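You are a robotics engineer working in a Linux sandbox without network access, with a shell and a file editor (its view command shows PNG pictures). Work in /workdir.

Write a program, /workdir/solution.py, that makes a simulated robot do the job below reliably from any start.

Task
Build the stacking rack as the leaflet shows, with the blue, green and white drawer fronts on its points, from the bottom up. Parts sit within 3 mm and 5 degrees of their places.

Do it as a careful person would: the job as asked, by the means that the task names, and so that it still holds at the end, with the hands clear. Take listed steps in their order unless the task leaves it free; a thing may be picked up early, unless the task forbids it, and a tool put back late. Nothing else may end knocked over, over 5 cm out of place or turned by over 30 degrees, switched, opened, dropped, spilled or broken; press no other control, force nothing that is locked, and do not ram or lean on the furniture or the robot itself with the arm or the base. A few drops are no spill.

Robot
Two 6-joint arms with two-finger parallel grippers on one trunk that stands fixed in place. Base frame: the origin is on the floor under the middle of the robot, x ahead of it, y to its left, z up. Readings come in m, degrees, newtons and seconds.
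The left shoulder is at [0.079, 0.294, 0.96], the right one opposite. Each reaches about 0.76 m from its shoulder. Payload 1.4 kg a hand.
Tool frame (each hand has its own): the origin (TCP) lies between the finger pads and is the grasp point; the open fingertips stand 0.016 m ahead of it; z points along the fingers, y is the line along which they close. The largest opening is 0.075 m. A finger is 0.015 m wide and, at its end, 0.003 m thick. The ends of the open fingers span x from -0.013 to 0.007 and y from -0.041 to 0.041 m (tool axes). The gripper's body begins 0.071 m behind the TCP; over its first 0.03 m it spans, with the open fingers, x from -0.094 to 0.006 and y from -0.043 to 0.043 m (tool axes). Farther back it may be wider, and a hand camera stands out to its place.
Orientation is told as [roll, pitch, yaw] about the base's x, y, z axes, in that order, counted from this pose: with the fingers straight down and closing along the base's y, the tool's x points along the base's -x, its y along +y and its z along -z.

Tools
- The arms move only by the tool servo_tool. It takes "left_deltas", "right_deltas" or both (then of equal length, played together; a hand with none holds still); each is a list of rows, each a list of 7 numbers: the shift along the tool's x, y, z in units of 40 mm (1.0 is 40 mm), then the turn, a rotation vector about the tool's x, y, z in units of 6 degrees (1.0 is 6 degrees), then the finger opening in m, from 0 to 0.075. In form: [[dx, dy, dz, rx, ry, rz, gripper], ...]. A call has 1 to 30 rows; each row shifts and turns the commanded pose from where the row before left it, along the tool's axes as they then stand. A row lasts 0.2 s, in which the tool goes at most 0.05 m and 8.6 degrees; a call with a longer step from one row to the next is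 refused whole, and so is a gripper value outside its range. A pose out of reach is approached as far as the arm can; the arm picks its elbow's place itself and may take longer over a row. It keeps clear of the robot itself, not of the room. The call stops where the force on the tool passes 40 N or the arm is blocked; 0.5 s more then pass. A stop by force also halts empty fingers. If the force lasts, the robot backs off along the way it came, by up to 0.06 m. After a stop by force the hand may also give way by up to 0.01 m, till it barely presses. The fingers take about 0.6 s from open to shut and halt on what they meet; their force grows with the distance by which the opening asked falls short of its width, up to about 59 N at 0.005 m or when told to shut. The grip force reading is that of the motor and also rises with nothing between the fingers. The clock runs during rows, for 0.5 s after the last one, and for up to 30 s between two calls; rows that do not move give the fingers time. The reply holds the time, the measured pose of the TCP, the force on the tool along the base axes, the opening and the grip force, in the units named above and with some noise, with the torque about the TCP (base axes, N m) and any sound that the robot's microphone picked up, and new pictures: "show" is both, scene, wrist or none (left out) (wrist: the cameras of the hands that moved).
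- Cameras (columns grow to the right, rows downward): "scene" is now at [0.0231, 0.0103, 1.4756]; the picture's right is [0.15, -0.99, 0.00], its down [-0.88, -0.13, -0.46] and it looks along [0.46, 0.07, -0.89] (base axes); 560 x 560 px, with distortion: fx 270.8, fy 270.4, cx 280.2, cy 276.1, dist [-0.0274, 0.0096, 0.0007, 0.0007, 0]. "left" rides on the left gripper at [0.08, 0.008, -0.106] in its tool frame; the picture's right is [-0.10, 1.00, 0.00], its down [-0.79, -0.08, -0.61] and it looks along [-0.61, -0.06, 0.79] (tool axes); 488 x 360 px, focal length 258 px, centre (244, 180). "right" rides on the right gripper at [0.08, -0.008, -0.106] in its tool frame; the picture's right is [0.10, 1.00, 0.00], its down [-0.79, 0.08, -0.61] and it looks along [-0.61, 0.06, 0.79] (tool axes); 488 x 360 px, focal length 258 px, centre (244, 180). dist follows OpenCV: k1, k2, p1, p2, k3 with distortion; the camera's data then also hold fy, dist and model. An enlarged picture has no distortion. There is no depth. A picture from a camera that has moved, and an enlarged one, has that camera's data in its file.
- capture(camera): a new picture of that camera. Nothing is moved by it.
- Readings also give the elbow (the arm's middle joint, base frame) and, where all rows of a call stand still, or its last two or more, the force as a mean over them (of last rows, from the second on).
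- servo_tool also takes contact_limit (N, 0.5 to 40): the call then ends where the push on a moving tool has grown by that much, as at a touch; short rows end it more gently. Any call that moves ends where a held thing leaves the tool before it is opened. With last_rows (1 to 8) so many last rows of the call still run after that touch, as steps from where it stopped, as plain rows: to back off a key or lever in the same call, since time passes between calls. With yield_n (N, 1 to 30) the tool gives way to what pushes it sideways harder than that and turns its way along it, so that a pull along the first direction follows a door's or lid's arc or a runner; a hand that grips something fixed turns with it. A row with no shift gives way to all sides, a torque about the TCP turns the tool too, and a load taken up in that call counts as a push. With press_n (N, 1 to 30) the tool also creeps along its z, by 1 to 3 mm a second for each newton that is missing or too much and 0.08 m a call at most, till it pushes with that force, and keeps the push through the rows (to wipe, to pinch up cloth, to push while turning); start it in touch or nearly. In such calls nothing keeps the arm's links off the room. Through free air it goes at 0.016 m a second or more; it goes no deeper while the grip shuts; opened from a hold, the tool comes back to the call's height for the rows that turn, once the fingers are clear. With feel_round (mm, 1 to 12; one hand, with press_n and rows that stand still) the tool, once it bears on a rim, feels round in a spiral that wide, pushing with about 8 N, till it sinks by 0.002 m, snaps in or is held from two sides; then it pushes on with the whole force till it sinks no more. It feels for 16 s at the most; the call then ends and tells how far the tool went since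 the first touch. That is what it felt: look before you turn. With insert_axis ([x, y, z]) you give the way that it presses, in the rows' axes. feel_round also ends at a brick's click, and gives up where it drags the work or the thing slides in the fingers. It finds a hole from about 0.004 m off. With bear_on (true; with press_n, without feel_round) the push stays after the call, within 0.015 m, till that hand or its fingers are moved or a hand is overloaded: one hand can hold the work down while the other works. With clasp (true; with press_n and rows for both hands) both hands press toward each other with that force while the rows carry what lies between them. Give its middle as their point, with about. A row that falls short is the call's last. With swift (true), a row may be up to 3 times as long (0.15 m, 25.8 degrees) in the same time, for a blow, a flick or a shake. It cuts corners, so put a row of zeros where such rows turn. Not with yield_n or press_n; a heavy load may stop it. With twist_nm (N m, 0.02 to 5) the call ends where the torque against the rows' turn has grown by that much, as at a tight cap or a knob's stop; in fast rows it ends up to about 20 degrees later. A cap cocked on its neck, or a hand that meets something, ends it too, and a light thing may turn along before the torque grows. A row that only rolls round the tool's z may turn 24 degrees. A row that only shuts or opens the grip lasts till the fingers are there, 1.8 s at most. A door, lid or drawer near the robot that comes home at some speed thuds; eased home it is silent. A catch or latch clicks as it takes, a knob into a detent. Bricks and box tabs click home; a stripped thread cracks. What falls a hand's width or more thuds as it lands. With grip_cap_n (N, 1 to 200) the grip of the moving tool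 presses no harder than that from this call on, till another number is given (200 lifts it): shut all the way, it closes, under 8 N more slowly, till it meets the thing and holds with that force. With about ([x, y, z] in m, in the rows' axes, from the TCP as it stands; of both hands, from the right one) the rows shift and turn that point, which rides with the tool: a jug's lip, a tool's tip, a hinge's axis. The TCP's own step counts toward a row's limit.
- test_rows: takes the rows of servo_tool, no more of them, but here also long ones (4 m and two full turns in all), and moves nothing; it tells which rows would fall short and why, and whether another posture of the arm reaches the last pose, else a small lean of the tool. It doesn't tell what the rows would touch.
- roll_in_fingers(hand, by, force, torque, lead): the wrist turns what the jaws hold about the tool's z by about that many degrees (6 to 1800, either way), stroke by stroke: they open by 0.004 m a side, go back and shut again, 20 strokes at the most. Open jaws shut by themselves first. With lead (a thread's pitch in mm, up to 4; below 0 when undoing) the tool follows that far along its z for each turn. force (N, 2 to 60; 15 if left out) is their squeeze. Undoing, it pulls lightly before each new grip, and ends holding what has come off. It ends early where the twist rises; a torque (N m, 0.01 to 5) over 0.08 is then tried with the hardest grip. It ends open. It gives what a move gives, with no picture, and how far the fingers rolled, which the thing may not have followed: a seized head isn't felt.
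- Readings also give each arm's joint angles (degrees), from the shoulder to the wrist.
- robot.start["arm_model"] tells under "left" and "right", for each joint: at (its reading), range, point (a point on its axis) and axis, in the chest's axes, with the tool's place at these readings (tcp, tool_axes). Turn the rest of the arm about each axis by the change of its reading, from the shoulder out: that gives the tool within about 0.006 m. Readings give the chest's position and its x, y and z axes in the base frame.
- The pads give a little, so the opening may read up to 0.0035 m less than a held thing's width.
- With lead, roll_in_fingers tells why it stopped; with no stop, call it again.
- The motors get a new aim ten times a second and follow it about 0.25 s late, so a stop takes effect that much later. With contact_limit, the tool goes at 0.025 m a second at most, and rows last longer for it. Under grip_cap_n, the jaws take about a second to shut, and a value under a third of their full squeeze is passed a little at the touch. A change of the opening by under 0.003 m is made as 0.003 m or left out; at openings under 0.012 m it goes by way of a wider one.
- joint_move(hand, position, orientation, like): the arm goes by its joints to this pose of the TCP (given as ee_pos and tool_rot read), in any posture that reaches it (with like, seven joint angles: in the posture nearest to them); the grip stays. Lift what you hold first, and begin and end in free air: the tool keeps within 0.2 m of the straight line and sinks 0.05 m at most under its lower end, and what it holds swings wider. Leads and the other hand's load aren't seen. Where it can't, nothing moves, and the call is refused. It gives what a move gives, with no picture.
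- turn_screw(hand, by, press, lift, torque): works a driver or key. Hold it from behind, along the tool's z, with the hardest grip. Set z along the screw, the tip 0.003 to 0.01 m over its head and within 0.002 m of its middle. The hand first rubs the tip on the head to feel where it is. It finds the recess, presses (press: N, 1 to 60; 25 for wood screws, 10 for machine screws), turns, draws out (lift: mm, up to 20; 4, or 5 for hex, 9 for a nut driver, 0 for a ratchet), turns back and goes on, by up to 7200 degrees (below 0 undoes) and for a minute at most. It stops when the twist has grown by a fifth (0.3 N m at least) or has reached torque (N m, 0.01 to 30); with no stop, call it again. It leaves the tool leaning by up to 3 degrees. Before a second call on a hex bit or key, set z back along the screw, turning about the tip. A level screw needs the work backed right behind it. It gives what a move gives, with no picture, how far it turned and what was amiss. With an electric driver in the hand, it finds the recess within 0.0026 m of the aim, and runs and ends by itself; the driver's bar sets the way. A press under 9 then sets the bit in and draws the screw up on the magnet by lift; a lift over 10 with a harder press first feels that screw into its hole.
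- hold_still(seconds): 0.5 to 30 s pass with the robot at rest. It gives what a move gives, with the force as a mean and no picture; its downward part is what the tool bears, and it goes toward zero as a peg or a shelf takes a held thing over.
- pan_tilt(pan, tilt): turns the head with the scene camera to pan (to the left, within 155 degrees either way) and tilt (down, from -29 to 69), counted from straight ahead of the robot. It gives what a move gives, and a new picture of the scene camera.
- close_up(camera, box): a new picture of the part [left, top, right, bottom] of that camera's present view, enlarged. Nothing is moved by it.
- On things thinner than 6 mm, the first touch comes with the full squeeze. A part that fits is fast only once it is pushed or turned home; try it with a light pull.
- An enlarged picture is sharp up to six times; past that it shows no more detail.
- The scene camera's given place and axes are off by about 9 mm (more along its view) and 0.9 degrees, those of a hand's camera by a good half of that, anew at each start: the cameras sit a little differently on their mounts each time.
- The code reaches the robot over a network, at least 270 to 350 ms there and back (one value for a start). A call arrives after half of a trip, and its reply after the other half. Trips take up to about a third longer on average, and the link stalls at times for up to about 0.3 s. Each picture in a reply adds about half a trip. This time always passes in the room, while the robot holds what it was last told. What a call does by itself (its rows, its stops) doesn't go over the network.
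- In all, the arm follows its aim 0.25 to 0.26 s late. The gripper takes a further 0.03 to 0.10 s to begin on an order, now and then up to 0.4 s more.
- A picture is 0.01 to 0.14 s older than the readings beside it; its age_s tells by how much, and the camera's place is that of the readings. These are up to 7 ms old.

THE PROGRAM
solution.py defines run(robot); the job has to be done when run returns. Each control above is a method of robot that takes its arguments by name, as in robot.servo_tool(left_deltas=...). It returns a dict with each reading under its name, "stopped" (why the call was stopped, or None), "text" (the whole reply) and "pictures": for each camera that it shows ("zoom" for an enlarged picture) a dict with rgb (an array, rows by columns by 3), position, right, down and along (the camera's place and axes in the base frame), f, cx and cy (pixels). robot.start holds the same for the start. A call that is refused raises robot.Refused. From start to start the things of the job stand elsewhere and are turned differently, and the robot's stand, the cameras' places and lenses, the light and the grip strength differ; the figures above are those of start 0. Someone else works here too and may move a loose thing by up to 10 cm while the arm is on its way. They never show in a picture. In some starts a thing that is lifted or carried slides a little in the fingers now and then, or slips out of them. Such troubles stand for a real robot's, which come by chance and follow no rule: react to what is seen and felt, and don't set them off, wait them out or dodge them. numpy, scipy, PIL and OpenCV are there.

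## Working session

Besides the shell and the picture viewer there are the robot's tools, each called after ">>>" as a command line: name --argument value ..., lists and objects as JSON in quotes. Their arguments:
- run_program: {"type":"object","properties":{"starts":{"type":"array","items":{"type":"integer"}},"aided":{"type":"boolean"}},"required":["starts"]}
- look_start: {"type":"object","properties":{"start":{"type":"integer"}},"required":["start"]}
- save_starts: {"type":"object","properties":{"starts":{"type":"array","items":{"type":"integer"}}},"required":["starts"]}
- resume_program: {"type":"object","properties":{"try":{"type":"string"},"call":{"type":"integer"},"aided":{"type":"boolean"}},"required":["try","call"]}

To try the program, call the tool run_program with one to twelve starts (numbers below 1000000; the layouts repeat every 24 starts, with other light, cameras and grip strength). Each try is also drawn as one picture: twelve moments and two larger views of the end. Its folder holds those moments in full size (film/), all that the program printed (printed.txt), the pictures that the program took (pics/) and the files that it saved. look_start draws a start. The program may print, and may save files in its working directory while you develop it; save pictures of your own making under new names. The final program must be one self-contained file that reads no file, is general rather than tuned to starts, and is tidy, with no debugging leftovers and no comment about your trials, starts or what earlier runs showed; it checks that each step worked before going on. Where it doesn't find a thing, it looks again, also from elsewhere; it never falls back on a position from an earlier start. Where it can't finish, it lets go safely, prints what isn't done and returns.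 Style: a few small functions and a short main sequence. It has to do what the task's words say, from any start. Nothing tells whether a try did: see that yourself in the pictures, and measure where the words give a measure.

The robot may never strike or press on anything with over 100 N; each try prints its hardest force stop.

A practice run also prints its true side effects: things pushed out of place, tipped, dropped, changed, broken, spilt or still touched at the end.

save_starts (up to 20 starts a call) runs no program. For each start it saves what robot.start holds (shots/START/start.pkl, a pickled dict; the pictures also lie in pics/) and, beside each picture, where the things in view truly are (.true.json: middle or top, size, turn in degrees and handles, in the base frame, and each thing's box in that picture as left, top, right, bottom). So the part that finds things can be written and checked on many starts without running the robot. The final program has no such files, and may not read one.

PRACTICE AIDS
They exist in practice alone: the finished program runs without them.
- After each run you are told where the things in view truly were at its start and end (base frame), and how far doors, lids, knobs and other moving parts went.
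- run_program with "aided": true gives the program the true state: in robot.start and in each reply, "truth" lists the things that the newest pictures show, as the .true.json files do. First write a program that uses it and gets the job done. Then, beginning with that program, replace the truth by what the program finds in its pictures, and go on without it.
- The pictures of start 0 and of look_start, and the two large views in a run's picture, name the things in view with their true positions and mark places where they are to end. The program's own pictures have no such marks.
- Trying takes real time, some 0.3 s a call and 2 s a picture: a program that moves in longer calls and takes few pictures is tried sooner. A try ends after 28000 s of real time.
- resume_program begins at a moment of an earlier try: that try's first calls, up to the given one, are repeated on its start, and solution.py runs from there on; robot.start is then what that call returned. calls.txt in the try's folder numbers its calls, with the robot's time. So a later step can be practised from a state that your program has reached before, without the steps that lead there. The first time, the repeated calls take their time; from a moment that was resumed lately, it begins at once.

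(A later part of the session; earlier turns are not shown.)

```bash
cd /workdir/src; wc -l *; cat h_plan.py
```

```text
  141 a_geometry.py
  101 b_shapes.py
  139 c_filter.py
  126 d_vision.py
  115 e_world.py
  173 f_survey.py
  238 g_arm.py
  248 h_plan.py
  228 i_hands.py
  461 j_job.py
 1970 total


# ---------------------------------------------------------------- grips

GAPE = 14 * MM      # how much wider than a part the fingers open
TIGHT = 2.5         # the cost of a grip that may well fail
ASIDE = 4.0         # the cost of having to put a part aside; an easy grip costs about 0.3


class Grips:
    """Ways to hold a kind of part, as tool poses in its axes.

    A grip may come in askew, from its entry pose; the jaws then swing the part square.
    A blind grip will not do for seating the part, since the camera would not see the pins.
    """

    def __init__(self, kind, symmetry, rows):
        self.shape, self.turns = SHAPES[kind], turn(2, np.arange(symmetry) * 2 * np.pi / symmetry)
        own = Solids([(self.shape, np.eye(4))])
        rows = [row for row in rows if (own.distance(apply(row[0], HAND[:, :3]), 0.05) > HAND[:, 3] + 5 * MM).all()]
        self.poses, self.swings, self.widths, self.spans, self.costs, self.blind = map(np.array, zip(*rows))
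        self.entries = self.swings[:, -1] @ self.poses


def grip_row(x, y, floor, heading, pitch, width, cost=0.0, by_tip=False, skew=0, back=0, blind=False):
    """A grip at (x, y) with the fingertips at the floor's height, or drawn back from there along the fingers.

    With by_tip the fingertips are at (x, y), and not the TCP.
    """
    tool = turn(1, np.pi - pitch * DEG)
    tips = apply(tool, np.array([[6.5, 0, 16], [-5, 0, 16], [0, 0, 16]]))
    lead = by_tip * tips[0 if pitch > 15 else 2, 0]
    pose = shift(x * MM, y * MM, (floor - tips[:, 2].min()) * MM) @ turn(2, heading * DEG) @ shift(-lead * MM) @ tool
    swing = shift(x * MM) @ turn(2, np.linspace(0, skew, 4) * DEG) @ shift(-x * MM)
    span = width / np.cos(skew * DEG) + 30 * abs(np.tan(skew * DEG))
    cost += 0.6 * ((pitch - 15) / 40) ** 2 + abs(skew) / 30
    return pose @ shift(z=-back * MM), swing, width * MM, span * MM, cost, blind


PITCHES = (-40, -25, -10, 0, 10, 18, 26, 34, 42, 48, 54)
GRIPS = {
    'base': Grips('base', 2, [grip_row(x, y, 24, heading, pitch, 10) for x, y in PINS[:2]
                              for heading in range(0, 360, 20) for pitch in (0, 15, 30, 42, 50)]),
    'rail': Grips('rail', 2, [*(grip_row(x, 0, 3, 0, pitch, 26, (x / 50) ** 2, True)
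                                for x in (-68, -45, -20, 0, 20, 45) for pitch in PITCHES),
                              *(grip_row(x, 0, 3, 0, pitch, 26, (x / 50) ** 2, True, skew)
                                for x in (-58, -30, 0) for pitch in PITCHES[5:-1] for skew in (-35, -20, 20, 35))]),
    'tie': Grips('tie', 2, [grip_row(x, 0, 6.5, 0, pitch, 25, ((x + 32) / 25) ** 2 + (pitch / 45) ** 2, True,
                                     blind=x > -20 or pitch < 10)
                            for x in (-70, -45, -32, -12, 12) for pitch in PITCHES]),
    'post': Grips('post', 24, [*(grip_row(0, 0, 35, 0, pitch, 22) for pitch in PITCHES),
                               *(grip_row(0, 0, 35, 0, pitch, 22, 1.5, back=11) for pitch in (-42, -36, 54, 60)),
                               *(grip_row(0, 0, 30, 0, pitch, 22, 3, back=9, blind=True) for pitch in (75, 90, 105))]),
    'front': Grips('front', 2, [grip_row(0, 0, 22, heading, pitch, 22, abs(np.cos(heading * DEG)) ** 0.5 * (pitch / 32) ** 2)
                                for heading in range(0, 180, 15) for pitch in PITCHES[2:]]),
}
RAKES = Grips('tie', 2, [grip_row(-72, 0, 3, 0, pitch, 25, 0, True) for pitch in PITCHES[5:]])
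PRESSES = Grips('tie', 2, [grip_row(x, 0, 12, heading, pitch, 0, abs(x) / 30, True)
                           for x in (0, -20) for heading in range(0, 180, 30) for pitch in PITCHES[3:-1]])
PUSHES = Grips('tie', 1, [grip_row(0, 0, 17, heading, pitch, 0, 0, True)
                          for heading in range(0, 360, 30) for pitch in PITCHES[3:-1]])


class Scene:
    """What has to be kept clear of: fixed things, and parts that can be put aside at a cost."""

    def __init__(self, world, fixed, movable=()):
        self.world, self.placed, self.fixed = world, fixed, Solids(fixed)
        self.movable = {part: Solids([part.placed()]) for part in movable}

    def gaps(self, balls):
        return {part: solids.distance(balls[..., :3], 0.07) - balls[..., 3] for part, solids in self.movable.items()}

    def blockers(self, balls):
        return [part for part, gaps in self.gaps(balls).items() if gaps.min() <= 0]

    def arm_cost(self, balls):
        """A cost for each set of balls that grows as things come near; infinite if a fixed thing is in the way."""
        def nearness(gaps):
            cost = 12 * (balls[..., 3] * np.clip(1 - gaps / (16 * MM), 0, 1) ** 3).sum(-1)
            return np.where(gaps.min(-1) > 0, np.minimum(cost, ASIDE - 1), np.inf)

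        return (nearness(self.world.clearance(balls, self.fixed))
                + sum(np.minimum(nearness(gaps), ASIDE) for gaps in self.gaps(balls).values()))

    def ground_cost(self, balls):
        """The same for a part that slides over the table."""
        edge = np.minimum(self.world.inland[cells(balls)], self.world.leeway[cells(balls)])
        free = (np.minimum(edge, self.fixed.distance(balls[..., :3], 0.07)) > balls[..., 3]).all(-1)
        return np.where(free, 0, np.inf) + sum(ASIDE * (gaps.min(-1) <= 0) for gaps in self.gaps(balls).values())


def ground(shape, poses, margin):
    """Balls that cover the ground under a run of poses."""
    balls = place_balls(poses, shape.ground + [0, 0, 0, margin])
    return balls.reshape(balls.shape[:-3] + (-1, 4))


def posture_cost(arm, tools, rise):
    """Joint angles for the tool poses, and a cost that grows near the limits, there or the rise higher."""
    q = arm.joints(tools)
    room = np.minimum(arm.room(q), arm.room(arm.joints(shift(z=rise) @ tools)) + 2 * DEG)
    return q, np.where(room > 4 * DEG, 2 * np.exp(-np.abs(room) / (6 * DEG)), np.inf)


def grip_costs(arms, grips, pose, scene=None, taking=False, useful=None, rise=0.02, gape=GAPE):
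    """How awkward each arm, turn of the part and grip is at the pose; infinite where it can't be."""
    poses = pose[..., None, :, :] @ grips.turns
    costs = np.full(pose.shape[:-2] + (len(arms), len(grips.turns), len(grips.poses)), np.inf)
    for i, arm in enumerate(arms):
        chosen = np.flatnonzero(np.isfinite(grips.costs if useful is None else useful[i]))
        tools = poses[..., None, :, :] @ (grips.entries if taking else grips.poses)[chosen]
        q, cost = posture_cost(arm, tools, rise)
        openings = (grips.spans if taking else grips.widths)[chosen] + gape
        for opening in np.unique(openings) if scene else ():
            these = np.isfinite(cost) & (openings == opening)
            if these.any():
                cost[these] += scene.arm_cost(arm.space(q[these], opening))
        costs[..., i, :, :][..., chosen] = cost + taking * grips.costs[chosen]
    askew = grips.spans > grips.widths
    if scene and taking and askew.any():
        costs[..., askew] += scene.ground_cost(ground(grips.shape, poses[:, None, None] @ grips.swings[askew, 1:], 5 * MM))
    return costs


def cheapest(costs):
    return np.unravel_index(np.argmin(costs), costs.shape)


# ---------------------------------------------------------------- the leaflet

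class Descent:
    """How a part is lowered onto a seat (mm).

    It is lined up above the seat to within a tolerance, let go at the drop's height after a push beyond it,
    and has arrived if it is lower than a limit and nearer than the slack.
    """

    def __init__(self, above, tolerance, push, limit, slack=9.0, drop=0, gape=GAPE, pinned=False):
        self.above, self.tolerance, self.push, self.limit = above * MM, tolerance * MM, push * MM, limit * MM
        self.slack, self.drop, self.gape, self.pinned = slack * MM, drop * MM, gape, pinned
        self.rise = self.above - self.drop + 8 * MM


DESCENTS = {'rail': Descent(34, 1.4, 2.5, 22, pinned=True), 'post': Descent(22, 1.4, 2.5, 10, pinned=True),
            'tie': Descent(22, 1.2, 3.5, 13, drop=11, gape=-5 * MM, pinned=True), 'front': Descent(7, 1.3, 2, 4, slack=2),
            'table': Descent(18, 4, 4, 8, slack=14), 'hook': Descent(12, 2, 2.5, 3)}


class Step:
    """One part's seat in the base's axes, and the part that is in it."""

    def __init__(self, name, x, y, z, heading=0):
        self.name, self.kind = name, name.split()[-1]
        self.seat, self.descent = shift(x * MM, y * MM, z * MM) @ turn(2, heading * DEG), DESCENTS[self.kind]
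        self.part, self.tries, self.presses = None, 0, 0

    def done(self):
        return bool(self.part and self.part.step is self)

    def sits(self):
        """Whether its part is measured to be in the seat; the demand is eased with each try."""
        leeway = 2 + self.tries if self.descent.pinned else min(1.5 + 0.3 * self.tries, 2.7)
        return self.done() and norm((invert(self.seat) @ self.part.local)[:3, 3]) < leeway * MM


def leaflet():
    """The steps in the leaflet's order, in groups whose own order is free.

    A front is also in the group after it, since the fingers may shift it then.
    """
    groups = []
    for name, z in zip(FRONTS, (20, 94, 168)):
        front = Step(name, 0, 0, z + 22)
        groups += [[Step('rail', x, 0, z, 90) for x in (-85, 85)], [front],
                   [front, *(Step('post', x, y, z + 12) for x, y in PINS)]]
    groups[-1][1:] = [Step('tie', 0, y, 180) for y in (-64, 64)]
    return groups


# ---------------------------------------------------------------- plans

class Hold:
    """One arm and one grip: the cheapest in a table of costs by arm, turn of the part and grip."""

    def __init__(self, arms, grips, costs):
        self.side, twist, self.row = cheapest(costs)
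        self.arm, self.grips, self.cost = arms[self.side], grips, costs.min()
        self.turn, self.width, self.span = grips.turns[twist], grips.widths[self.row], grips.spans[self.row]
        self.pose, self.entry = self.turn @ grips.poses[self.row], self.turn @ grips.entries[self.row]

    def only(self, costs):
        """The table with nothing left in it but this arm and grip."""
        kept = np.full_like(costs, np.inf)
        kept[self.side, :, self.row] = costs[self.side, :, self.row]
        return kept

    def space(self, poses, gape=GAPE):
        """What the arm takes up when it holds the part at the poses."""
        return self.arm.space(self.arm.joints(poses @ self.pose), self.width + gape).reshape(-1, 4)

    def entry_space(self, pose):
        """What the arm and the swinging part take up as the part is gripped."""
        swing = ground(self.grips.shape, pose @ self.turn @ self.grips.swings[self.row, 1:], 5 * MM)
        return np.r_[self.arm.space(self.arm.joints(pose @ self.entry), self.span + GAPE),
                     swing if self.span > self.width else NO_BALLS]


# A way to rake a rail. With a use, the tie first has to be laid so that it can be taken for that.
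Pull = collections.namedtuple('Pull', 'cost rail point heading way tie hold space use', defaults=[None] * 8)


def free_spots(world, shape, rest, solids, avoid, random):
    """Poses on the table that are clear of the solids and of the balls to avoid, and the gap around each."""
    x, y, heading = random.uniform((0.2, -0.7, 0), (0.7, 0.95, 2 * np.pi), (int(3000 * len(shape.ground) ** 0.7), 3)).T
    spots = world.table.pose() @ shift(x, y) @ turn(2, heading) @ rest
    balls = place_balls(spots, shape.ground)
    edge = np.minimum(world.inland[cells(balls)], world.leeway[cells(balls)]) - 10 * MM
    gaps = (np.minimum(edge, solids.distance(balls[..., :3], 0.07)) - balls[..., 3]).min(1)
    top = world.table.pose()[2, 3] + shape.edges[:, 2].max()
    for ball in avoid[avoid[:, 2] - avoid[:, 3] < top + 10 * MM]:
        near = np.flatnonzero((gaps > 0) & (norm(spots[:, :2, 3] - ball[:2]) < 0.2))
        across = np.maximum(norm(balls[near, :, :2] - ball[:2]) - balls[near, :, 3], 0).min(1)
        gaps[near] = np.minimum(gaps[near], np.hypot(across, max(ball[2] - top, 0)) - ball[3] + 4 * MM)
    kept = np.flatnonzero(gaps > 12 * MM)[:500]
    return spots[kept], gaps[kept]


def trail(pose, point, ways, slowness):
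    """Poses through which a part swings into line as it is pulled along each way by one of its points."""
    ways = ways[..., None, :] * np.linspace(0, 1, 9)[:, None]
    first = bearing(-pose[:3, :2] @ point) - bearing(-ways[..., -1:, :])
    lag = np.tan(first / 2)
    angles = 2 * (np.arctan(lag * np.exp(-norm(ways) / slowness)) - np.arctan(lag))
    return shift(ways[..., 0], ways[..., 1]) @ pose @ shift(*point) @ turn(2, angles) @ shift(*-point)


def toppling(part):
    """Poses for fingertips that push a rail or tie off its side and onto its bottom."""
    pose = part.pose()
    middle = pose @ shift(z=6 * MM)
    place = upright(middle) @ turn(2, bearing(-pose[:, 2])) @ shift(z=-13 * MM)
    return place @ shift(np.linspace(-28, 35, 10) * MM)


def hook_pose(rail, point, heading):
    """A tie's pose, sloping down along the heading, with its far hole on the rail's point."""
    return upright(rail @ shift(*point, 16 * MM)) @ turn(2, heading) @ turn(1, 10 * DEG) @ shift(-85 * MM)
```

```bash
cd /workdir/src; cat i_hands.py
```

```text
# ---------------------------------------------------------------- taking and putting

NUDGED = spread(6, 6, 0.2, 0.1, 0.1, 4)
SLID = spread(6, 1.5, 6, 2, 7, 3)
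RESTING = spread(1.5, 1.5, 0.1, 0.05, 0.05, 1.5)
UNSURE = spread(1, 1, 3, 1.5, 1.5, 0.7)
RAISED = spread(0.5, 0.5, 6, 2, 2, 0.3)
PINNED = spread(0.35, 0.35, 0.2, 0.15, 0.15, 0.2)
DRAGGED = spread(12, 12, 0.1, 0.05, 0.05, 8)
FEELERS = np.array([[0, 0], [0, 0], [2.5, 0], [-2.5, 0], [0, 2], [0, -2]]) * MM   # ahead and aside, try by try


def approach(arm, tool, height, opening=None):
    """Travels to a place well above the tool pose, and takes a picture there."""
    arm.travel(arm.nearest(shift(z=height) @ tool), opening)
    return arm.picture()


def withdraw(arm, height):
    """Goes straight up, and takes a picture there."""
    arm.rise(height)
    return arm.picture()


def check_place(arm, reply, part, doubt=NUDGED):
    """Looks at a part that is not held, and at everything else in sight."""
    share = arm.look(reply, {part: part.doubt(doubt)}).get(part, 0)
    if lies_otherwise(arm.world, arm.view(reply), part, share, arm.fingers()):
        raise Trouble(f'the {part.name} lies on another face')
    if share < 0.5:
        part.misses += 2
        raise Trouble(f'the {part.name} is not where it was expected')


def check_hold(arm, reply, target=None):
    """Looks at the held part, which may have slid, and at the part that it is to go onto."""
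    part = arm.held
    arm.world.belief.loosen(part, part.carry(spread(0.4, 0.1, 0.4, 0.1, 0.3, 0.15), arm.pose()))
    shares = arm.look(reply, {part: part.carry(SLID, arm.pose())})
    if shares.get(part, 0) < 0.45 or arm.width < 3 * MM:
        raise Trouble(f'the {part.name} has slipped')
    below = [share for other, share in shares.items() if target in (other, other.parent)]
    if isinstance(target, Part) and below and np.mean(below) < 0.5:
        target.misses += 2
        raise Trouble(f'the {target.name} is not where it was expected')


def reach_for(arm, part, entry, opening, tolerance=1.8 * MM):
    """Brings the fingers down to the entry pose on the part."""
    def miss():
        return (arm.pose() - part.pose() @ entry)[:3, 3]

    check_place(arm, approach(arm, part.pose() @ entry, 0.07, opening), part)
    for learning in (1.0, 0.6, 0.5, 0.5):
        check_place(arm, arm.hover(shift(z=0.022) @ part.pose() @ entry, learning), part)
        if norm(miss()[:2]) < tolerance and abs(miss()[2] - 0.022) < 3 * MM:
            break
    if norm(miss()[:2]) > GAPE / 2:
        raise Trouble(f'the fingers cannot be brought to the {part.name}')
    arm.plumb(part.pose() @ entry, 0.022, 0, 6 * MM)
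    if miss()[2] > 1.5 * MM:
        arm.plumb(part.pose() @ entry, 0, -min(miss()[2], 5 * MM), 0.01)


def clasp(hold, part):
    """Shuts the fingers on the part. Gives its pose in the tool's axes."""
    arm = hold.arm
    reach_for(arm, part, hold.entry, hold.span + GAPE)
    sits = invert(arm.pose()) @ part.pose() @ hold.entry @ invert(hold.pose)
    sits[1, 3] = invert(hold.pose)[1, 3]
    arm.grip(0.0)
    if not hold.width - 5 * MM < arm.width < hold.width + 3 * MM:
        arm.grip(hold.span + GAPE)
        raise Trouble(f'the fingers missed the {part.name}')
    return sits


def take(hold, part):
    """Grips the part, lifts it, and checks how it sits in the fingers."""
    arm, sits = hold.arm, clasp(hold, part)
    part.attach(arm, arm.pose() @ sits, spread(2, 0.7, 2, 1, 1.5, 1.5), arm.pose())
    arm.held = part
    check_hold(arm, withdraw(arm, 0.04))


def misfit(part, seat):
    """How far the part's ends are from the seat: sideways, and in height."""
    half = 0.8 * part.shape.solids[0, 3]
    ends = np.array([[-half, 0, 0], [half, 0, 0]])
    misses = apply(part.pose(), ends) - apply(seat, ends)
    return norm(misses[:, :2]).max(), misses[:, 2].max()


def best_turn(arm, seat, descent):
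    """Of the held part's equal poses at the seat, the one that suits the arm best."""
    part, world = arm.held, arm.world
    turns = GRIPS[part.kind].turns
    tools = shift(z=descent.drop) @ seat @ turns @ invert(part.local)
    q = arm.joints(tools)
    room = np.minimum(arm.room(q), arm.room(arm.joints(shift(z=descent.above - descent.drop) @ tools)) + 2 * DEG)
    costs = np.where(room > -2 * DEG, np.exp(-np.maximum(room, -2 * DEG) / (4 * DEG)) * 2, np.inf)
    gaps = world.clearance(arm.balls(q, arm.width + descent.gape), world.solids(part))
    costs += np.where(gaps.min(1) > -2.5 * MM, np.exp(-np.maximum(gaps, 0) / (6 * MM)).mean(1) * 30, np.inf)
    if not np.isfinite(costs.min()):
        raise Trouble(f'the {part.name} cannot be brought to its place as it is held')
    return turns[costs.argmin()]


def line_up(arm, frame, seat, descent):
    """Holds the part right above the seat, by sight."""
    for learning in (1.0, 0.6, 0.5, 0.4, 0.4, 0.4):
        goal = frame.pose() @ seat @ invert(arm.held.local)
        check_hold(arm, arm.hover(shift(z=descent.above) @ goal, learning), frame)
        aside, height = misfit(arm.held, frame.pose() @ seat)
        if aside < descent.tolerance and abs(height - descent.above) < 3 * MM:
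            return
    if aside > descent.tolerance + 4 * MM:
        raise Trouble(f'the {arm.held.name} cannot be lined up')


def put(arm, frame, seat, descent):
    """Lowers the held part onto a seat that is given in the frame's axes. Gives the seat as it was met.

    Before each try a rail or tie is held off to the outside, where the camera can see the pins.
    """
    part = arm.held
    seat = seat @ best_turn(arm, frame.pose() @ seat, descent)
    outside = shift(*0.025 * unit(seat[:3, 3] * (X + Y)) * (descent.pinned and part.kind != 'post'))
    for ahead, aside in FEELERS:
        check_hold(arm, approach(arm, frame.pose() @ outside @ seat @ invert(part.local), descent.above + 0.03), frame)
        across = unit(arm.pose()[:3, 1] * (X + Y))
        aim = shift(*(ahead * np.cross(across, Z) + aside * across) @ frame.pose()[:3, :3]) @ seat
        line_up(arm, frame, aim, descent)
        goal = frame.pose() @ aim @ invert(part.local)
        check_hold(arm, arm.plumb(goal, descent.above, descent.drop - descent.push, 3 * MM, show=True))
        aside, height = misfit(part, frame.pose() @ seat)
        if aside < descent.slack and height < descent.limit:
            return seat
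        check_hold(arm, withdraw(arm, descent.above - height + 0.01))
        arm.world.belief.loosen(frame, spread(1, 1, 0, 0, 0, 0.5) * isinstance(frame, Part))
    raise Trouble(f'the {part.name} does not go home')


def release(arm, frame, seat, descent):
    """Opens the fingers, draws them up, and looks for the part at the seat."""
    part = arm.held
    cov, doubt = (RAISED, 4 * UNSURE) if descent.pinned else (RESTING, 4 * RESTING)
    arm.grip(arm.width + max(descent.gape + 2 * MM, 3.5 * MM))
    arm.held = None
    part.attach(frame, frame.pose() @ seat, cov, upright(frame.pose() @ seat))
    check_place(arm, withdraw(arm, 0.055), part, doubt)


def set_down(arm, spot):
    """Puts the held part on the table."""
    table, descent = arm.world.table, DESCENTS['table']
    arm.held.laid = True
    release(arm, table, put(arm, table, invert(table.pose()) @ spot, descent), descent)


def let_go(arm):
    """Lowers the held part onto whatever is under it, and opens the fingers."""
    part = arm.held
    points = apply(shift(z=-np.arange(0, 0.4, 4 * MM)) @ part.pose(), part.shape.edges[:, :3])
    gaps = np.minimum(points[..., 2] - arm.world.table.pose()[2, 3], arm.world.solids(part).distance(points, 0.07))
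    depths = np.arange((gaps.min(1) < 0).argmax() + 1) * 4 * MM
    with contextlib.suppress(Trouble):
        arm.drive(arm.nearest(shift(z=-depths) @ arm.pose()))
    arm.grip(arm.width + GAPE)
    arm.held, part.found = None, False
    arm.rise(0.055)


def press(hold, part, seat):
    """Pushes a part that hangs on its pins down to the seat, with shut fingers."""
    arm = hold.arm
    reach_for(arm, part, hold.entry, 0.0)
    arm.plumb(part.pose() @ hold.entry, 0, -misfit(part, seat)[1] - 12 * MM, 4 * MM)
    part.attach(part.parent, seat, RAISED, seat)
    arm.rise(0.01)
    check_place(arm, withdraw(arm, 0.055), part, 4 * UNSURE)


def topple(hold, part):
    """Pushes over a rail or tie that lies on its side, with shut fingers."""
    arm = hold.arm
    reach_for(arm, part, invert(part.pose()) @ toppling(part)[0] @ hold.pose, 0.0)
    part.found = False
    arm.drive(arm.joints(toppling(part) @ hold.pose))
    arm.rise(0.07)


def drag(hold, part, poses):
    """Slides the part over the table. The joints give under the load, so the aim leads by as much."""
    arm, table = hold.arm, hold.arm.world.table
    tools = poses @ invert(poses[0]) @ part.pose()
    sits = clasp(hold, part)
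    way = arm.joints(tools @ invert(sits))
    count = 1 + int(norm((poses[-1] - poses[0])[:3, 3]) / 0.05)
    path = np.concatenate([way[:1], *(np.linspace(a, b, count + 1)[1:] for a, b in zip(way, way[1:])), way[[-1, -1]]])
    try:
        for a, b in zip(path, path[1:]):
            arm.drive(np.linspace(a, b, 3)[1:])
            arm.lag *= 0.93
            arm.learn(arm.pose(b), 0.7, (0.06, 8 * DEG))
    finally:
        arm.lag = np.zeros(6)
        arm.drive([arm.q])
        pose = arm.pose() @ sits
        pose = table.pose() @ shift(*pose[:2, 3]) @ turn(2, bearing(pose[:, 0]))
        part.attach(table, pose, DRAGGED, pose)
        arm.grip(hold.span + 2 * GAPE)
    arm.rise(0.1)
    part.misses = 2


def pull(arm, rail, point, heading, way):
    """Hooks the held tie over one of the rail's points, and pulls the rail along the way."""
    table = arm.world.table
    hook = put(arm, rail, invert(rail.pose()) @ hook_pose(rail.pose(), point, heading), DESCENTS['hook'])
    tool = shift(z=-2.5 * MM) @ rail.pose() @ hook @ invert(arm.held.local)
    end = trail(rail.pose(), point, way, 0.16)[-1]
    arm.drive(arm.joints(shift(*np.outer(way, np.linspace(0, 1, 2 + int(norm(way) / (6 * MM))))) @ tool))
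    rail.attach(table, end, spread(4, 4, 0.1, 0.05, 0.05, 15), upright(end @ shift(*point)))
    rail.misses = 2
    arm.rise(0.055)
```

```bash
cd /workdir/src; cat j_job.py
```

```text
# ---------------------------------------------------------------- the job

# Postures for learning an arm's errors: turn aside, distance, height, pitch, side tilt, roll.
SIGHTS = [(0, 0.30, 0.24, 0, 0, 0), (-20, 0.38, 0.19, 10, 15, 45), (20, 0.38, 0.19, 10, -15, -45),
          (0, 0.48, 0.17, 25, 0, 0), (0, 0.28, 0.15, 20, 0, 0)]
SURE = 0.7          # the share of a part's edges that has to match for it to be surely in its place
RELAY = ASIDE + 1.5  # the cost of laying a part down and taking it anew
HANDY = 1.2         # the cost of the hardest seat, up to which the base stands well


class Job:
    """Decides what to do next. Each move's method does one thing, and gives True once nothing is left to do."""

    def __init__(self, robot):
        self.robot, self.world, self.head = robot, World(), None
        self.arms = [Arm(robot, self.world, side) for side in ('left', 'right')]
        self.base, self.site = self.world.base, None
        self.groups = leaflet()
        self.steps = list(dict.fromkeys(step for group in self.groups for step in group))
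        self.random, self.failed, self.failures = np.random.default_rng(0), False, 0

    # Looking

    def park(self, *but):
        for arm in self.arms:
            if arm not in but and np.abs(arm.q - arm.home).max() > 8 * DEG:
                arm.travel(arm.home)

    def head_view(self):
        self.park()
        picture = mosaic(self.robot, 'scene', (0, 185, 370), (90, 275), 190, 190)
        self.head = self.head or Frame(self.world.belief, None, camera_pose(picture), spread(9, 9, 15, 1, 1, 1))
        return View(picture, self.head)

    def survey(self, latest=()):
        """Checks the loose and the latest fitted parts with the head, and seeks those that are not in their places."""
        world, view = self.world, self.head_view()
        doubts = {part: part.doubt(4 * UNSURE) for part in world.loose() if part.parent is self.base}
        doubts.update({part: part.doubt(RAISED) for part in latest if not part.slides()})
        shares = world.observe(view, doubts=doubts, limit=2)
        if shares.get(self.base, 1) < SURE:
            detect_rack(world, view)
            shares = world.observe(view, doubts=doubts, limit=2)
        unsure = [part for part in (*world.loose(), *latest) if shares.get(part, 1) < SURE]
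        for part in unsure:
            part.found = False
        detect(world, view, LOOKS)
        for part in unsure:
            part.found = part.found or shares[part] > 0.4
            part.step = part.step if part.found else None
        for part in world.parts:
            part.misses = 0

    def sight(self, arm, ahead, distance, height, pitch, tilt=0, roll=0):
        """Takes the hand to a place over the table, and takes a picture there."""
        pose = (shift(*arm.linkage.hub[:2], self.world.table.pose()[2, 3] + height) @ turn(2, ahead)
                @ shift(distance) @ turn(1, np.pi - pitch * DEG) @ turn(0, tilt * DEG) @ turn(2, roll * DEG))
        self.park(arm)
        return approach(arm, pose, 0)

    def prepare(self):
        """Maps the table, and looks at the parts from several postures, which tells the arms' and cameras' errors."""
        world = self.world
        self.robot.pan_tilt(pan=12, tilt=57)
        view = self.head_view()
        detect(world, view, [name for name in LOOKS if name != 'post'])
        if not world.known():
            raise Trouble('no parts are to be seen')
        for _ in range(3):
            map_table(world, view)
            detect(world, view, LOOKS)
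        for arm in self.arms[::-1]:
            places = np.array([part.pose()[:2, 3] for part in world.known()]) - arm.linkage.hub[:2]
            ahead = bearing((places / norm(places)[:, None] ** 4).sum(0))
            for aside, *posture in SIGHTS:
                arm.look(self.sight(arm, ahead + aside * DEG, *posture), limit=0.7)
        if world.missing():
            self.seek()
        return True

    def seek(self):
        """Looks for the missing parts from elsewhere, with the hands' cameras."""
        for arm, ahead, pitch in itertools.product(self.arms, (-35, 0, 35), (-15, 15)):
            if self.world.missing():
                with contextlib.suppress(Trouble):
                    self.sight(arm, (ahead + self.random.uniform(-12, 12)) * DEG, 0.36, 0.29, pitch)
                    view = View(mosaic(self.robot, arm.side, (0, 240), (0, 130), 248, 183), arm.camera)
                    self.world.observe(view, arm.fingers(), limit=0.7)
                    detect(self.world, view, LOOKS, arm.fingers())

    # Weighing the choices

    def scene(self, part, keep=()):
        """Everything but the part; loose parts can be put aside unless they are to be kept."""
        movable = self.world.loose(part, *keep)
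        return Scene(self.world, [other.placed() for other in self.world.known(part, *movable)], movable)

    def rack_pose(self):
        return self.base.pose() if self.site is None else self.site

    def rack(self, last):
        """The rack as it will stand when that step's turn has come."""
        earlier = self.steps[:self.steps.index(last)]
        return [(self.base.shape, self.rack_pose()), *((SHAPES[step.kind], self.rack_pose() @ step.seat) for step in earlier)]

    def last_step(self, part):
        return [step for step in self.steps if step.name == part.name][-1]

    def picks(self, part, scene, grips=None):
        """The costs of taking the part; after failures they are shuffled a little, so that other ways get tried."""
        costs = grip_costs(self.arms, grips or GRIPS[part.kind], part.pose(), scene, taking=True)
        return costs + 0.6 * min(self.failures, 4) * self.random.random(costs.shape)

    def seat_costs(self, step, scene):
        grips, descent = GRIPS[step.kind], step.descent
        return grip_costs(self.arms, grips, shift(z=descent.drop) @ self.rack_pose() @ step.seat, scene,
                          useful=[np.where(grips.blind, np.inf, 0)] * 2, rise=descent.rise, gape=descent.gape)

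    def next_use(self, step):
        """How a part for the step will be taken up: the grips, their costs at the seat, and the rack by then."""
        seats = self.seat_costs(step, Scene(self.world, self.rack(step)))
        return GRIPS[step.kind], np.minimum(seats.min(1, keepdims=True), ASIDE + 2), self.rack(step)

    def find_spot(self, part, grips, picks, avoid=NO_BALLS, use=None):
        """The best place on the table for the part: the cost of getting it there and onward, the pose, the hold."""
        next_grips, next_costs, rack = use or self.next_use(self.last_step(part))
        others = [other.placed() for other in self.world.known(part)]
        now, later = Scene(self.world, others), Scene(self.world, others + rack)
        rests = [np.eye(4), *TIPPED['post'][:part.kind == 'post' and part.tipped()]]
        spots, gaps = map(np.concatenate, zip(*(free_spots(self.world, part.shape, rest, later.fixed, avoid, self.random)
                                                for rest in rests)))
        risks = 3 * np.exp(-gaps / 0.015) + 2 * np.exp(-self.world.inland[cells(spots[:, :3, 3])] / 0.04)

        def costs(i, now=None, later=None):
            there = grip_costs(self.arms, grips, spots[i], now, useful=picks.min(1)).min(-2, keepdims=True)
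            onward = (grip_costs(self.arms, next_grips, spots[i], later, taking=True) + next_costs).min()
            return picks + there + onward + risks[i]

        rough = np.array([costs(i).min() for i in range(len(spots))])
        best = np.inf, None, None
        for i in np.argsort(rough)[:60]:
            if rough[i] < best[0] - 0.4:
                hold = Hold(self.arms, grips, costs(i, now, later))
                best = min(best, (hold.cost, spots[i], hold), key=lambda option: option[0])
        return best

    def ways_to_pull(self, rail, scene):
        """Ways in which the rail can be pulled toward an arm: cost, arm, point, way, and the ground that it sweeps."""
        for arm, point in itertools.product(self.arms, np.outer(POINTS, X[:2]) * MM):
            out = (rail.pose() @ shift(*point))[:2, 3] - arm.linkage.hub[:2]
            for aside, length in itertools.product(range(-90, 91, 30), (0.05, 0.1, 0.16)) if norm(out) < 0.85 else ():
                way = -length * turn(2, bearing(out) + aside * DEG)[:3, 0]
                poses = np.array([trail(rail.pose(), point, way, slowness)[2::2] for slowness in (0.11, 0.3)])
                swept = ground(rail.shape, poses.reshape(-1, 4, 4), 10 * MM)
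                cost = scene.ground_cost(swept) + 5 * length + abs(aside) / 90
                if np.isfinite(cost):
                    cost += np.mean([min(grip_costs(self.arms, GRIPS['rail'], pose, scene, True).min(), 3 * ASIDE)
                                     for pose in poses[:, -1]])
                    yield cost, arm, point, way, swept

    def plan_pull(self, rail, scene):
        """The best way to rake a rail into reach with a tie."""
        best = Pull(np.inf)
        if rail.kind != 'rail' or rail.tipped():
            return best
        ways = sorted(self.ways_to_pull(rail, scene), key=lambda option: option[0])
        for tie in (part for part in self.world.loose() if part.kind == 'tie'):
            around = self.scene(tie, [rail])
            picks, relay = self.picks(tie, around, RAKES), self.picks(tie, around).min() + RELAY
            rest = Scene(self.world, scene.placed, [part for part in scene.movable if part is not tie])
            for cost, arm, point, way, swept in ways:
                ahead = bearing((rail.pose() @ shift(*point))[:2, 3] - arm.linkage.hub[:2])
                for heading in ahead + np.array([0, -25, 25]) * DEG if cost + min(picks.min(), relay) < best.cost else ():
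                    ties = shift(*np.outer(way, np.linspace(0, 1, 5))) @ hook_pose(rail.pose(), point, heading)
                    held = place_balls(ties, tie.shape.ground + [0, 0, 0, 3 * MM]).reshape(-1, 4)
                    hooks = grip_costs(self.arms, RAKES, ties, rest)[:, :, :1].max(0)
                    hooks[1 - self.arms.index(arm)] = np.inf
                    hold = Hold(self.arms, RAKES, hooks + np.minimum(picks, relay) + cost + rest.ground_cost(held))
                    if hold.cost < best.cost:
                        use = None if (hooks + picks).min() <= hooks.min() + relay else (RAKES, hooks, [])
                        space = np.r_[swept, held, hold.space(ties @ hold.turn)]
                        best = Pull(hold.cost, rail, point, heading, way, tie, hold, space, use)
        return best

    def plan_site(self):
        """The best way to pull the base by a pin to where its seats are in easy reach: cost, path, hold, space."""
        start, scene, grips = self.base.pose(), self.scene(self.base), GRIPS['base']
        ways = np.outer(np.geomspace(0.03, 0.3, 10), turn(2, np.arange(0, 360, 15) * DEG)[:, :3, 0]).reshape(-1, 3)
        picks, best = self.picks(self.base, scene), (np.inf,)
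        for pin in np.array(PINS) * MM:
            at_pin = np.where(norm((grips.turns[:, None] @ grips.poses)[..., :2, 3] - pin) < MM, picks, np.inf)
            paths = trail(start, pin, ways, 0.22)
            costs = np.array([scene.ground_cost(ground(self.base.shape, path[1:], 14 * MM)) for path in paths]) / 2
            free = np.isfinite(costs)
            sites = self.site_costs(paths[free, -2:]).max(1)
            costs[free] += 8 * norm(ways[free]) + 2 * sites + 2 * (sites > HANDY)
            for i in np.argsort(costs)[:30]:
                if costs[i] + at_pin.min() < best[0] - 0.2:
                    along = grip_costs(self.arms, grips, paths[i, 2::3], scene, useful=at_pin.min(1)).max(0)
                    hold = Hold(self.arms, grips, costs[i] + at_pin + along)
                    if hold.cost < best[0]:
                        space = np.r_[hold.space(paths[i]), ground(self.base.shape, paths[i, 1:], 14 * MM)]
                        best = hold.cost, paths[i], hold, space
        return best

    def site_costs(self, sites):
        """How awkward the hardest of the top seats is, for each pose of the base; failing all else, nearer is better."""
        worst = 0
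        for step in self.steps[-5:]:
            grips = GRIPS[step.kind]
            easy = np.where((grips.costs < 1.5) & ~grips.blind, 0, np.inf)
            costs = grip_costs(self.arms[:1], grips, sites @ step.seat, useful=[easy], rise=step.descent.above + 8 * MM)
            worst = np.maximum(worst, (costs + grips.costs).min((-3, -2, -1)))
        return np.minimum(worst, 15 * norm(sites[..., :2, 3] - self.arms[0].linkage.hub[:2]))

    # Moves

    def clear(self, scene, space, keep, avoid=NO_BALLS):
        """Puts aside one of the parts that stand in the space. Gives True if there was none."""
        blockers = scene.blockers(space)
        if blockers:
            part = min(blockers, key=lambda part: self.picks(part, self.scene(part, keep)).min())
            self.put_aside(part, keep, np.r_[avoid, space])
        return not blockers

    def put_aside(self, part, keep=(), avoid=NO_BALLS, use=None):
        scene = self.scene(part, keep)
        picks = self.picks(part, scene)
        if not np.isfinite(picks.min()):
            return self.free([part], keep, avoid)
        cost, spot, hold = self.find_spot(part, GRIPS[part.kind], picks, avoid, use)
        if not np.isfinite(cost):
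            raise Trouble(f'there is no room to put the {part.name} aside')
        if self.clear(scene, hold.entry_space(part.pose()), (*keep, part), avoid):
            self.park(hold.arm)
            take(hold, part)
            set_down(hold.arm, spot)

    def lay_down(self, arm, avoid=NO_BALLS):
        """Puts what the arm holds on the best free spot."""
        part = arm.held
        row = invert(part.local), np.eye(4)[None], arm.width, arm.width, 0.0, False
        picks = np.where([[[other is arm]] for other in self.arms], 0, np.inf)
        cost, spot, _ = self.find_spot(part, Grips(part.kind, len(GRIPS[part.kind].turns), [row]), picks, avoid)
        if not np.isfinite(cost):
            raise Trouble(f'there is no room to put the {part.name} down')
        set_down(arm, spot)

    def free(self, parts, keep=(), avoid=NO_BALLS):
        """Works on one of some parts that cannot be gripped as they lie."""
        tipped = [part for part in parts if part.tipped() and part.kind in ('rail', 'tie')]
        if tipped:
            return self.right(tipped[0], keep, avoid)
        plan = min((self.plan_pull(part, self.scene(part, keep)) for part in parts), key=lambda plan: plan.cost)
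        if not np.isfinite(plan.cost):
            raise Trouble(f'a {parts[0].name} is out of reach')
        self.rake(plan, (*keep, plan.rail), avoid)

    def right(self, part, keep, avoid):
        """Pushes over a rail or tie that lies on its side."""
        scene, poses = self.scene(part, keep), toppling(part)
        start = Scene(self.world, [part.placed()])
        costs = grip_costs(self.arms, PUSHES, poses[::3], scene, True, gape=0).max(0)
        hold = Hold(self.arms, PUSHES, costs + grip_costs(self.arms, PUSHES, poses[0], start, gape=0) / 2)
        if not np.isfinite(hold.cost):
            raise Trouble(f'a {part.name} that lies on its side is out of reach')
        if self.clear(scene, hold.space(poses, 0), (*keep, part), avoid):
            self.park(hold.arm)
            topple(hold, part)

    def rake(self, plan, keep, avoid):
        """Pulls a rail nearer with a tie for a hook, once the tie lies right and nothing is in the way."""
        arm, tie = plan.hold.arm, plan.tie
        if plan.use:
            return self.put_aside(tie, keep, np.r_[avoid, plan.space], plan.use)
        if self.clear(self.scene(tie, keep), np.r_[plan.space, plan.hold.entry_space(tie.pose())], (*keep, tie), avoid):
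            self.park(arm)
            take(plan.hold, tie)
            pull(arm, plan.rail, plan.point, plan.heading, plan.way)
            self.lay_down(arm, np.r_[avoid, plan.space])

    def move_base(self):
        """Slides the base to where the arm reaches all of its seats."""
        self.site = None
        if not self.base.found:
            self.seek()
        if not self.base.found:
            raise Trouble('the base is not to be seen')
        if self.site_costs(self.base.pose()) < HANDY + 0.3:
            return True
        plan = self.plan_site()
        if not np.isfinite(plan[0]):
            raise Trouble('the base cannot be brought into reach')
        _, path, hold, space = plan
        self.site = path[-1]
        if self.clear(self.scene(self.base), space, ()):
            self.park(hold.arm)
            drag(hold, self.base, path)

    def hemmed(self, part):
        """The rack as it will stand by the part's last turn, and whether it will then be hard to grip."""
        scene = Scene(self.world, self.rack(self.last_step(part)))
        return scene, grip_costs(self.arms, GRIPS[part.kind], part.pose(), scene, taking=True).min() > TIGHT

    def rescue(self):
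        """Moves a part away that the growing rack would cut off."""
        for part in self.world.loose():
            scene, tight = self.hemmed(part)
            if tight and not part.laid and self.plan_pull(part, scene).cost > 2 * ASIDE:
                return self.put_aside(part)
        return True

    def fit(self, group):
        """Works toward the group's next step: its front first, then the farthest."""
        left = [step for step in group if not step.done()]
        if not left:
            return self.inspect(group)
        if any(self.settle(part, step) for step in left for part in self.world.loose() if part.name == step.name):
            return False
        far = {step: norm((self.base.pose() @ step.seat)[:2, 3] - self.arms[0].linkage.hub[:2]) for step in left}
        step = max(left, key=lambda step: (step.kind == 'front', far[step]))
        stock = [part for part in self.world.loose() if part.name == step.name]
        if not stock:
            self.seek()
            raise Trouble(f'a {step.name} was not to be seen')
        grips, options = GRIPS[step.kind], []
        for part in stock:
            scene = self.scene(part)
            picks, seats = self.picks(part, scene), self.seat_costs(step, scene)
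            hold = Hold(self.arms, grips, picks + seats.min(1, keepdims=True))
            cost = min(hold.cost, picks.min() + RELAY) - 2 * self.hemmed(part)[1]
            options.append((cost, part, scene, hold, Hold(self.arms, grips, hold.only(seats)), picks.min()))
        cost, part, scene, hold, seated, pick = min(options, key=lambda option: option[0])
        if not np.isfinite(cost):
            return self.free(stock)
        if hold.cost > pick + RELAY:
            return self.put_aside(part, use=self.next_use(step))
        seat = shift(z=step.descent.drop) @ self.base.pose() @ step.seat
        space = np.r_[hold.entry_space(part.pose()), seated.space(seat, step.descent.gape), ground(part.shape, seat[None], 0)]
        if self.clear(scene, space, (part,)):
            self.park(hold.arm)
            take(hold, part)
            self.mount(hold.arm, step)

    def mount(self, arm, step):
        """Puts the held part on the rack."""
        part = arm.held
        self.world.belief.loosen(self.base, spread(0.4, 0.4, 0, 0, 0, 0.15))
        release(arm, self.base, put(arm, self.base, step.seat, step.descent), step.descent)
        step.tries, step.presses = step.tries + 1, 0
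        if not self.accept(part, step):
            raise Trouble(f'the {part.name} does not sit right')
        self.failures = 0

    def nearest_seat(self, part, step):
        seats = self.base.pose() @ step.seat @ GRIPS[step.kind].turns
        return seats[norm((seats - part.pose())[:, :3, 0]).argmin()]

    def accept(self, part, step):
        """Counts the part as fitted if it sits right."""
        seat = self.nearest_seat(part, step)
        aside, height = misfit(part, seat)
        if aside < 5 * MM and -6 * MM < height < 2.5 * MM and not part.tipped():
            step.part, part.step = part, step
            if step.descent.pinned:
                part.attach(self.base, seat, PINNED, seat)
        return step.done()

    def settle(self, part, step):
        """Attends to a loose part on the step's pins, which may sit right after all or need a push. Gives True if so."""
        if not (step.descent.pinned and part.parent is self.base and not step.done()):
            return False
        if self.accept(part, step):
            return True
        seat = self.nearest_seat(part, step)
        aside, height = misfit(part, seat)
        if part.kind == 'post' or step.presses > 1 or aside > 3 * MM or not 0 < height < step.descent.above - 8 * MM:
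            return False
        hold = Hold(self.arms, PRESSES, self.picks(part, self.scene(part, self.world.parts), PRESSES))
        step.presses += 1
        if np.isfinite(hold.cost):
            self.park(hold.arm)
            press(hold, part, seat)
        return True

    def inspect(self, group):
        """Measures the group's parts with the head. One that is off its seat counts as loose again."""
        for step in group:
            self.world.belief.loosen(step.part, RESTING * (step.kind == 'front'))
        self.survey([step.part for step in group])
        for step in group:
            if not step.sits():
                step.part.step, step.tries = None, step.tries + step.descent.pinned
        return all(step.done() for step in group)

    def recover(self):
        """Frees the hands after a move that failed."""
        for arm in self.arms:
            if arm.held:
                arm.grip(0.0)
            if arm.held and arm.width < 5 * MM:
                arm.held.found, arm.held = False, None
            if np.abs(arm.q - arm.home).max() > 8 * DEG:
                arm.rise(0.04)
            if arm.held:
                self.lay_down(arm)

    def repeat(self, move, *arguments):
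        """Makes the move until nothing is left for it to do; after a failure it frees the hands and looks again."""
        self.failures = 0
        for _ in range(40):
            try:
                if self.failed:
                    self.recover()
                if self.head and (self.failed or any(part.lost() for part in self.world.parts)):
                    self.survey()
                self.failed = False
                if move(*arguments):
                    return
            except (Trouble, self.robot.Refused) as trouble:
                print(f'Trouble: {trouble}.')
                self.failed, self.failures = True, self.failures + 1
                if self.failures > 10:
                    break
        raise Trouble('the work makes no headway')

    def build(self):
        if not any(step.done() for step in self.steps):
            self.repeat(self.move_base)
        for group in self.groups:
            if not all(step.done() for step in group):
                if group is not self.groups[0]:
                    with contextlib.suppress(Trouble):
                        self.repeat(self.rescue)
                self.repeat(self.fit, group)

    def finish(self):
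        """Frees the hands, draws them back, and tells what is not done."""
        if any(arm.held for arm in self.arms):
            with contextlib.suppress(Trouble, self.robot.Refused):
                self.recover()
        with contextlib.suppress(Trouble, self.robot.Refused):
            for arm in self.arms:
                if arm.held:
                    let_go(arm)
            self.park()
        left = [step.name for step in self.steps if not step.done()]
        print('Not fitted: ' + ', '.join(left) + '.' if left else 'The rack is built.')


def run(robot):
    job = Job(robot)
    try:
        job.repeat(job.prepare)
        job.build()
    except Trouble as trouble:
        print(f'Giving up: {trouble}.')
    finally:
        job.finish()
```

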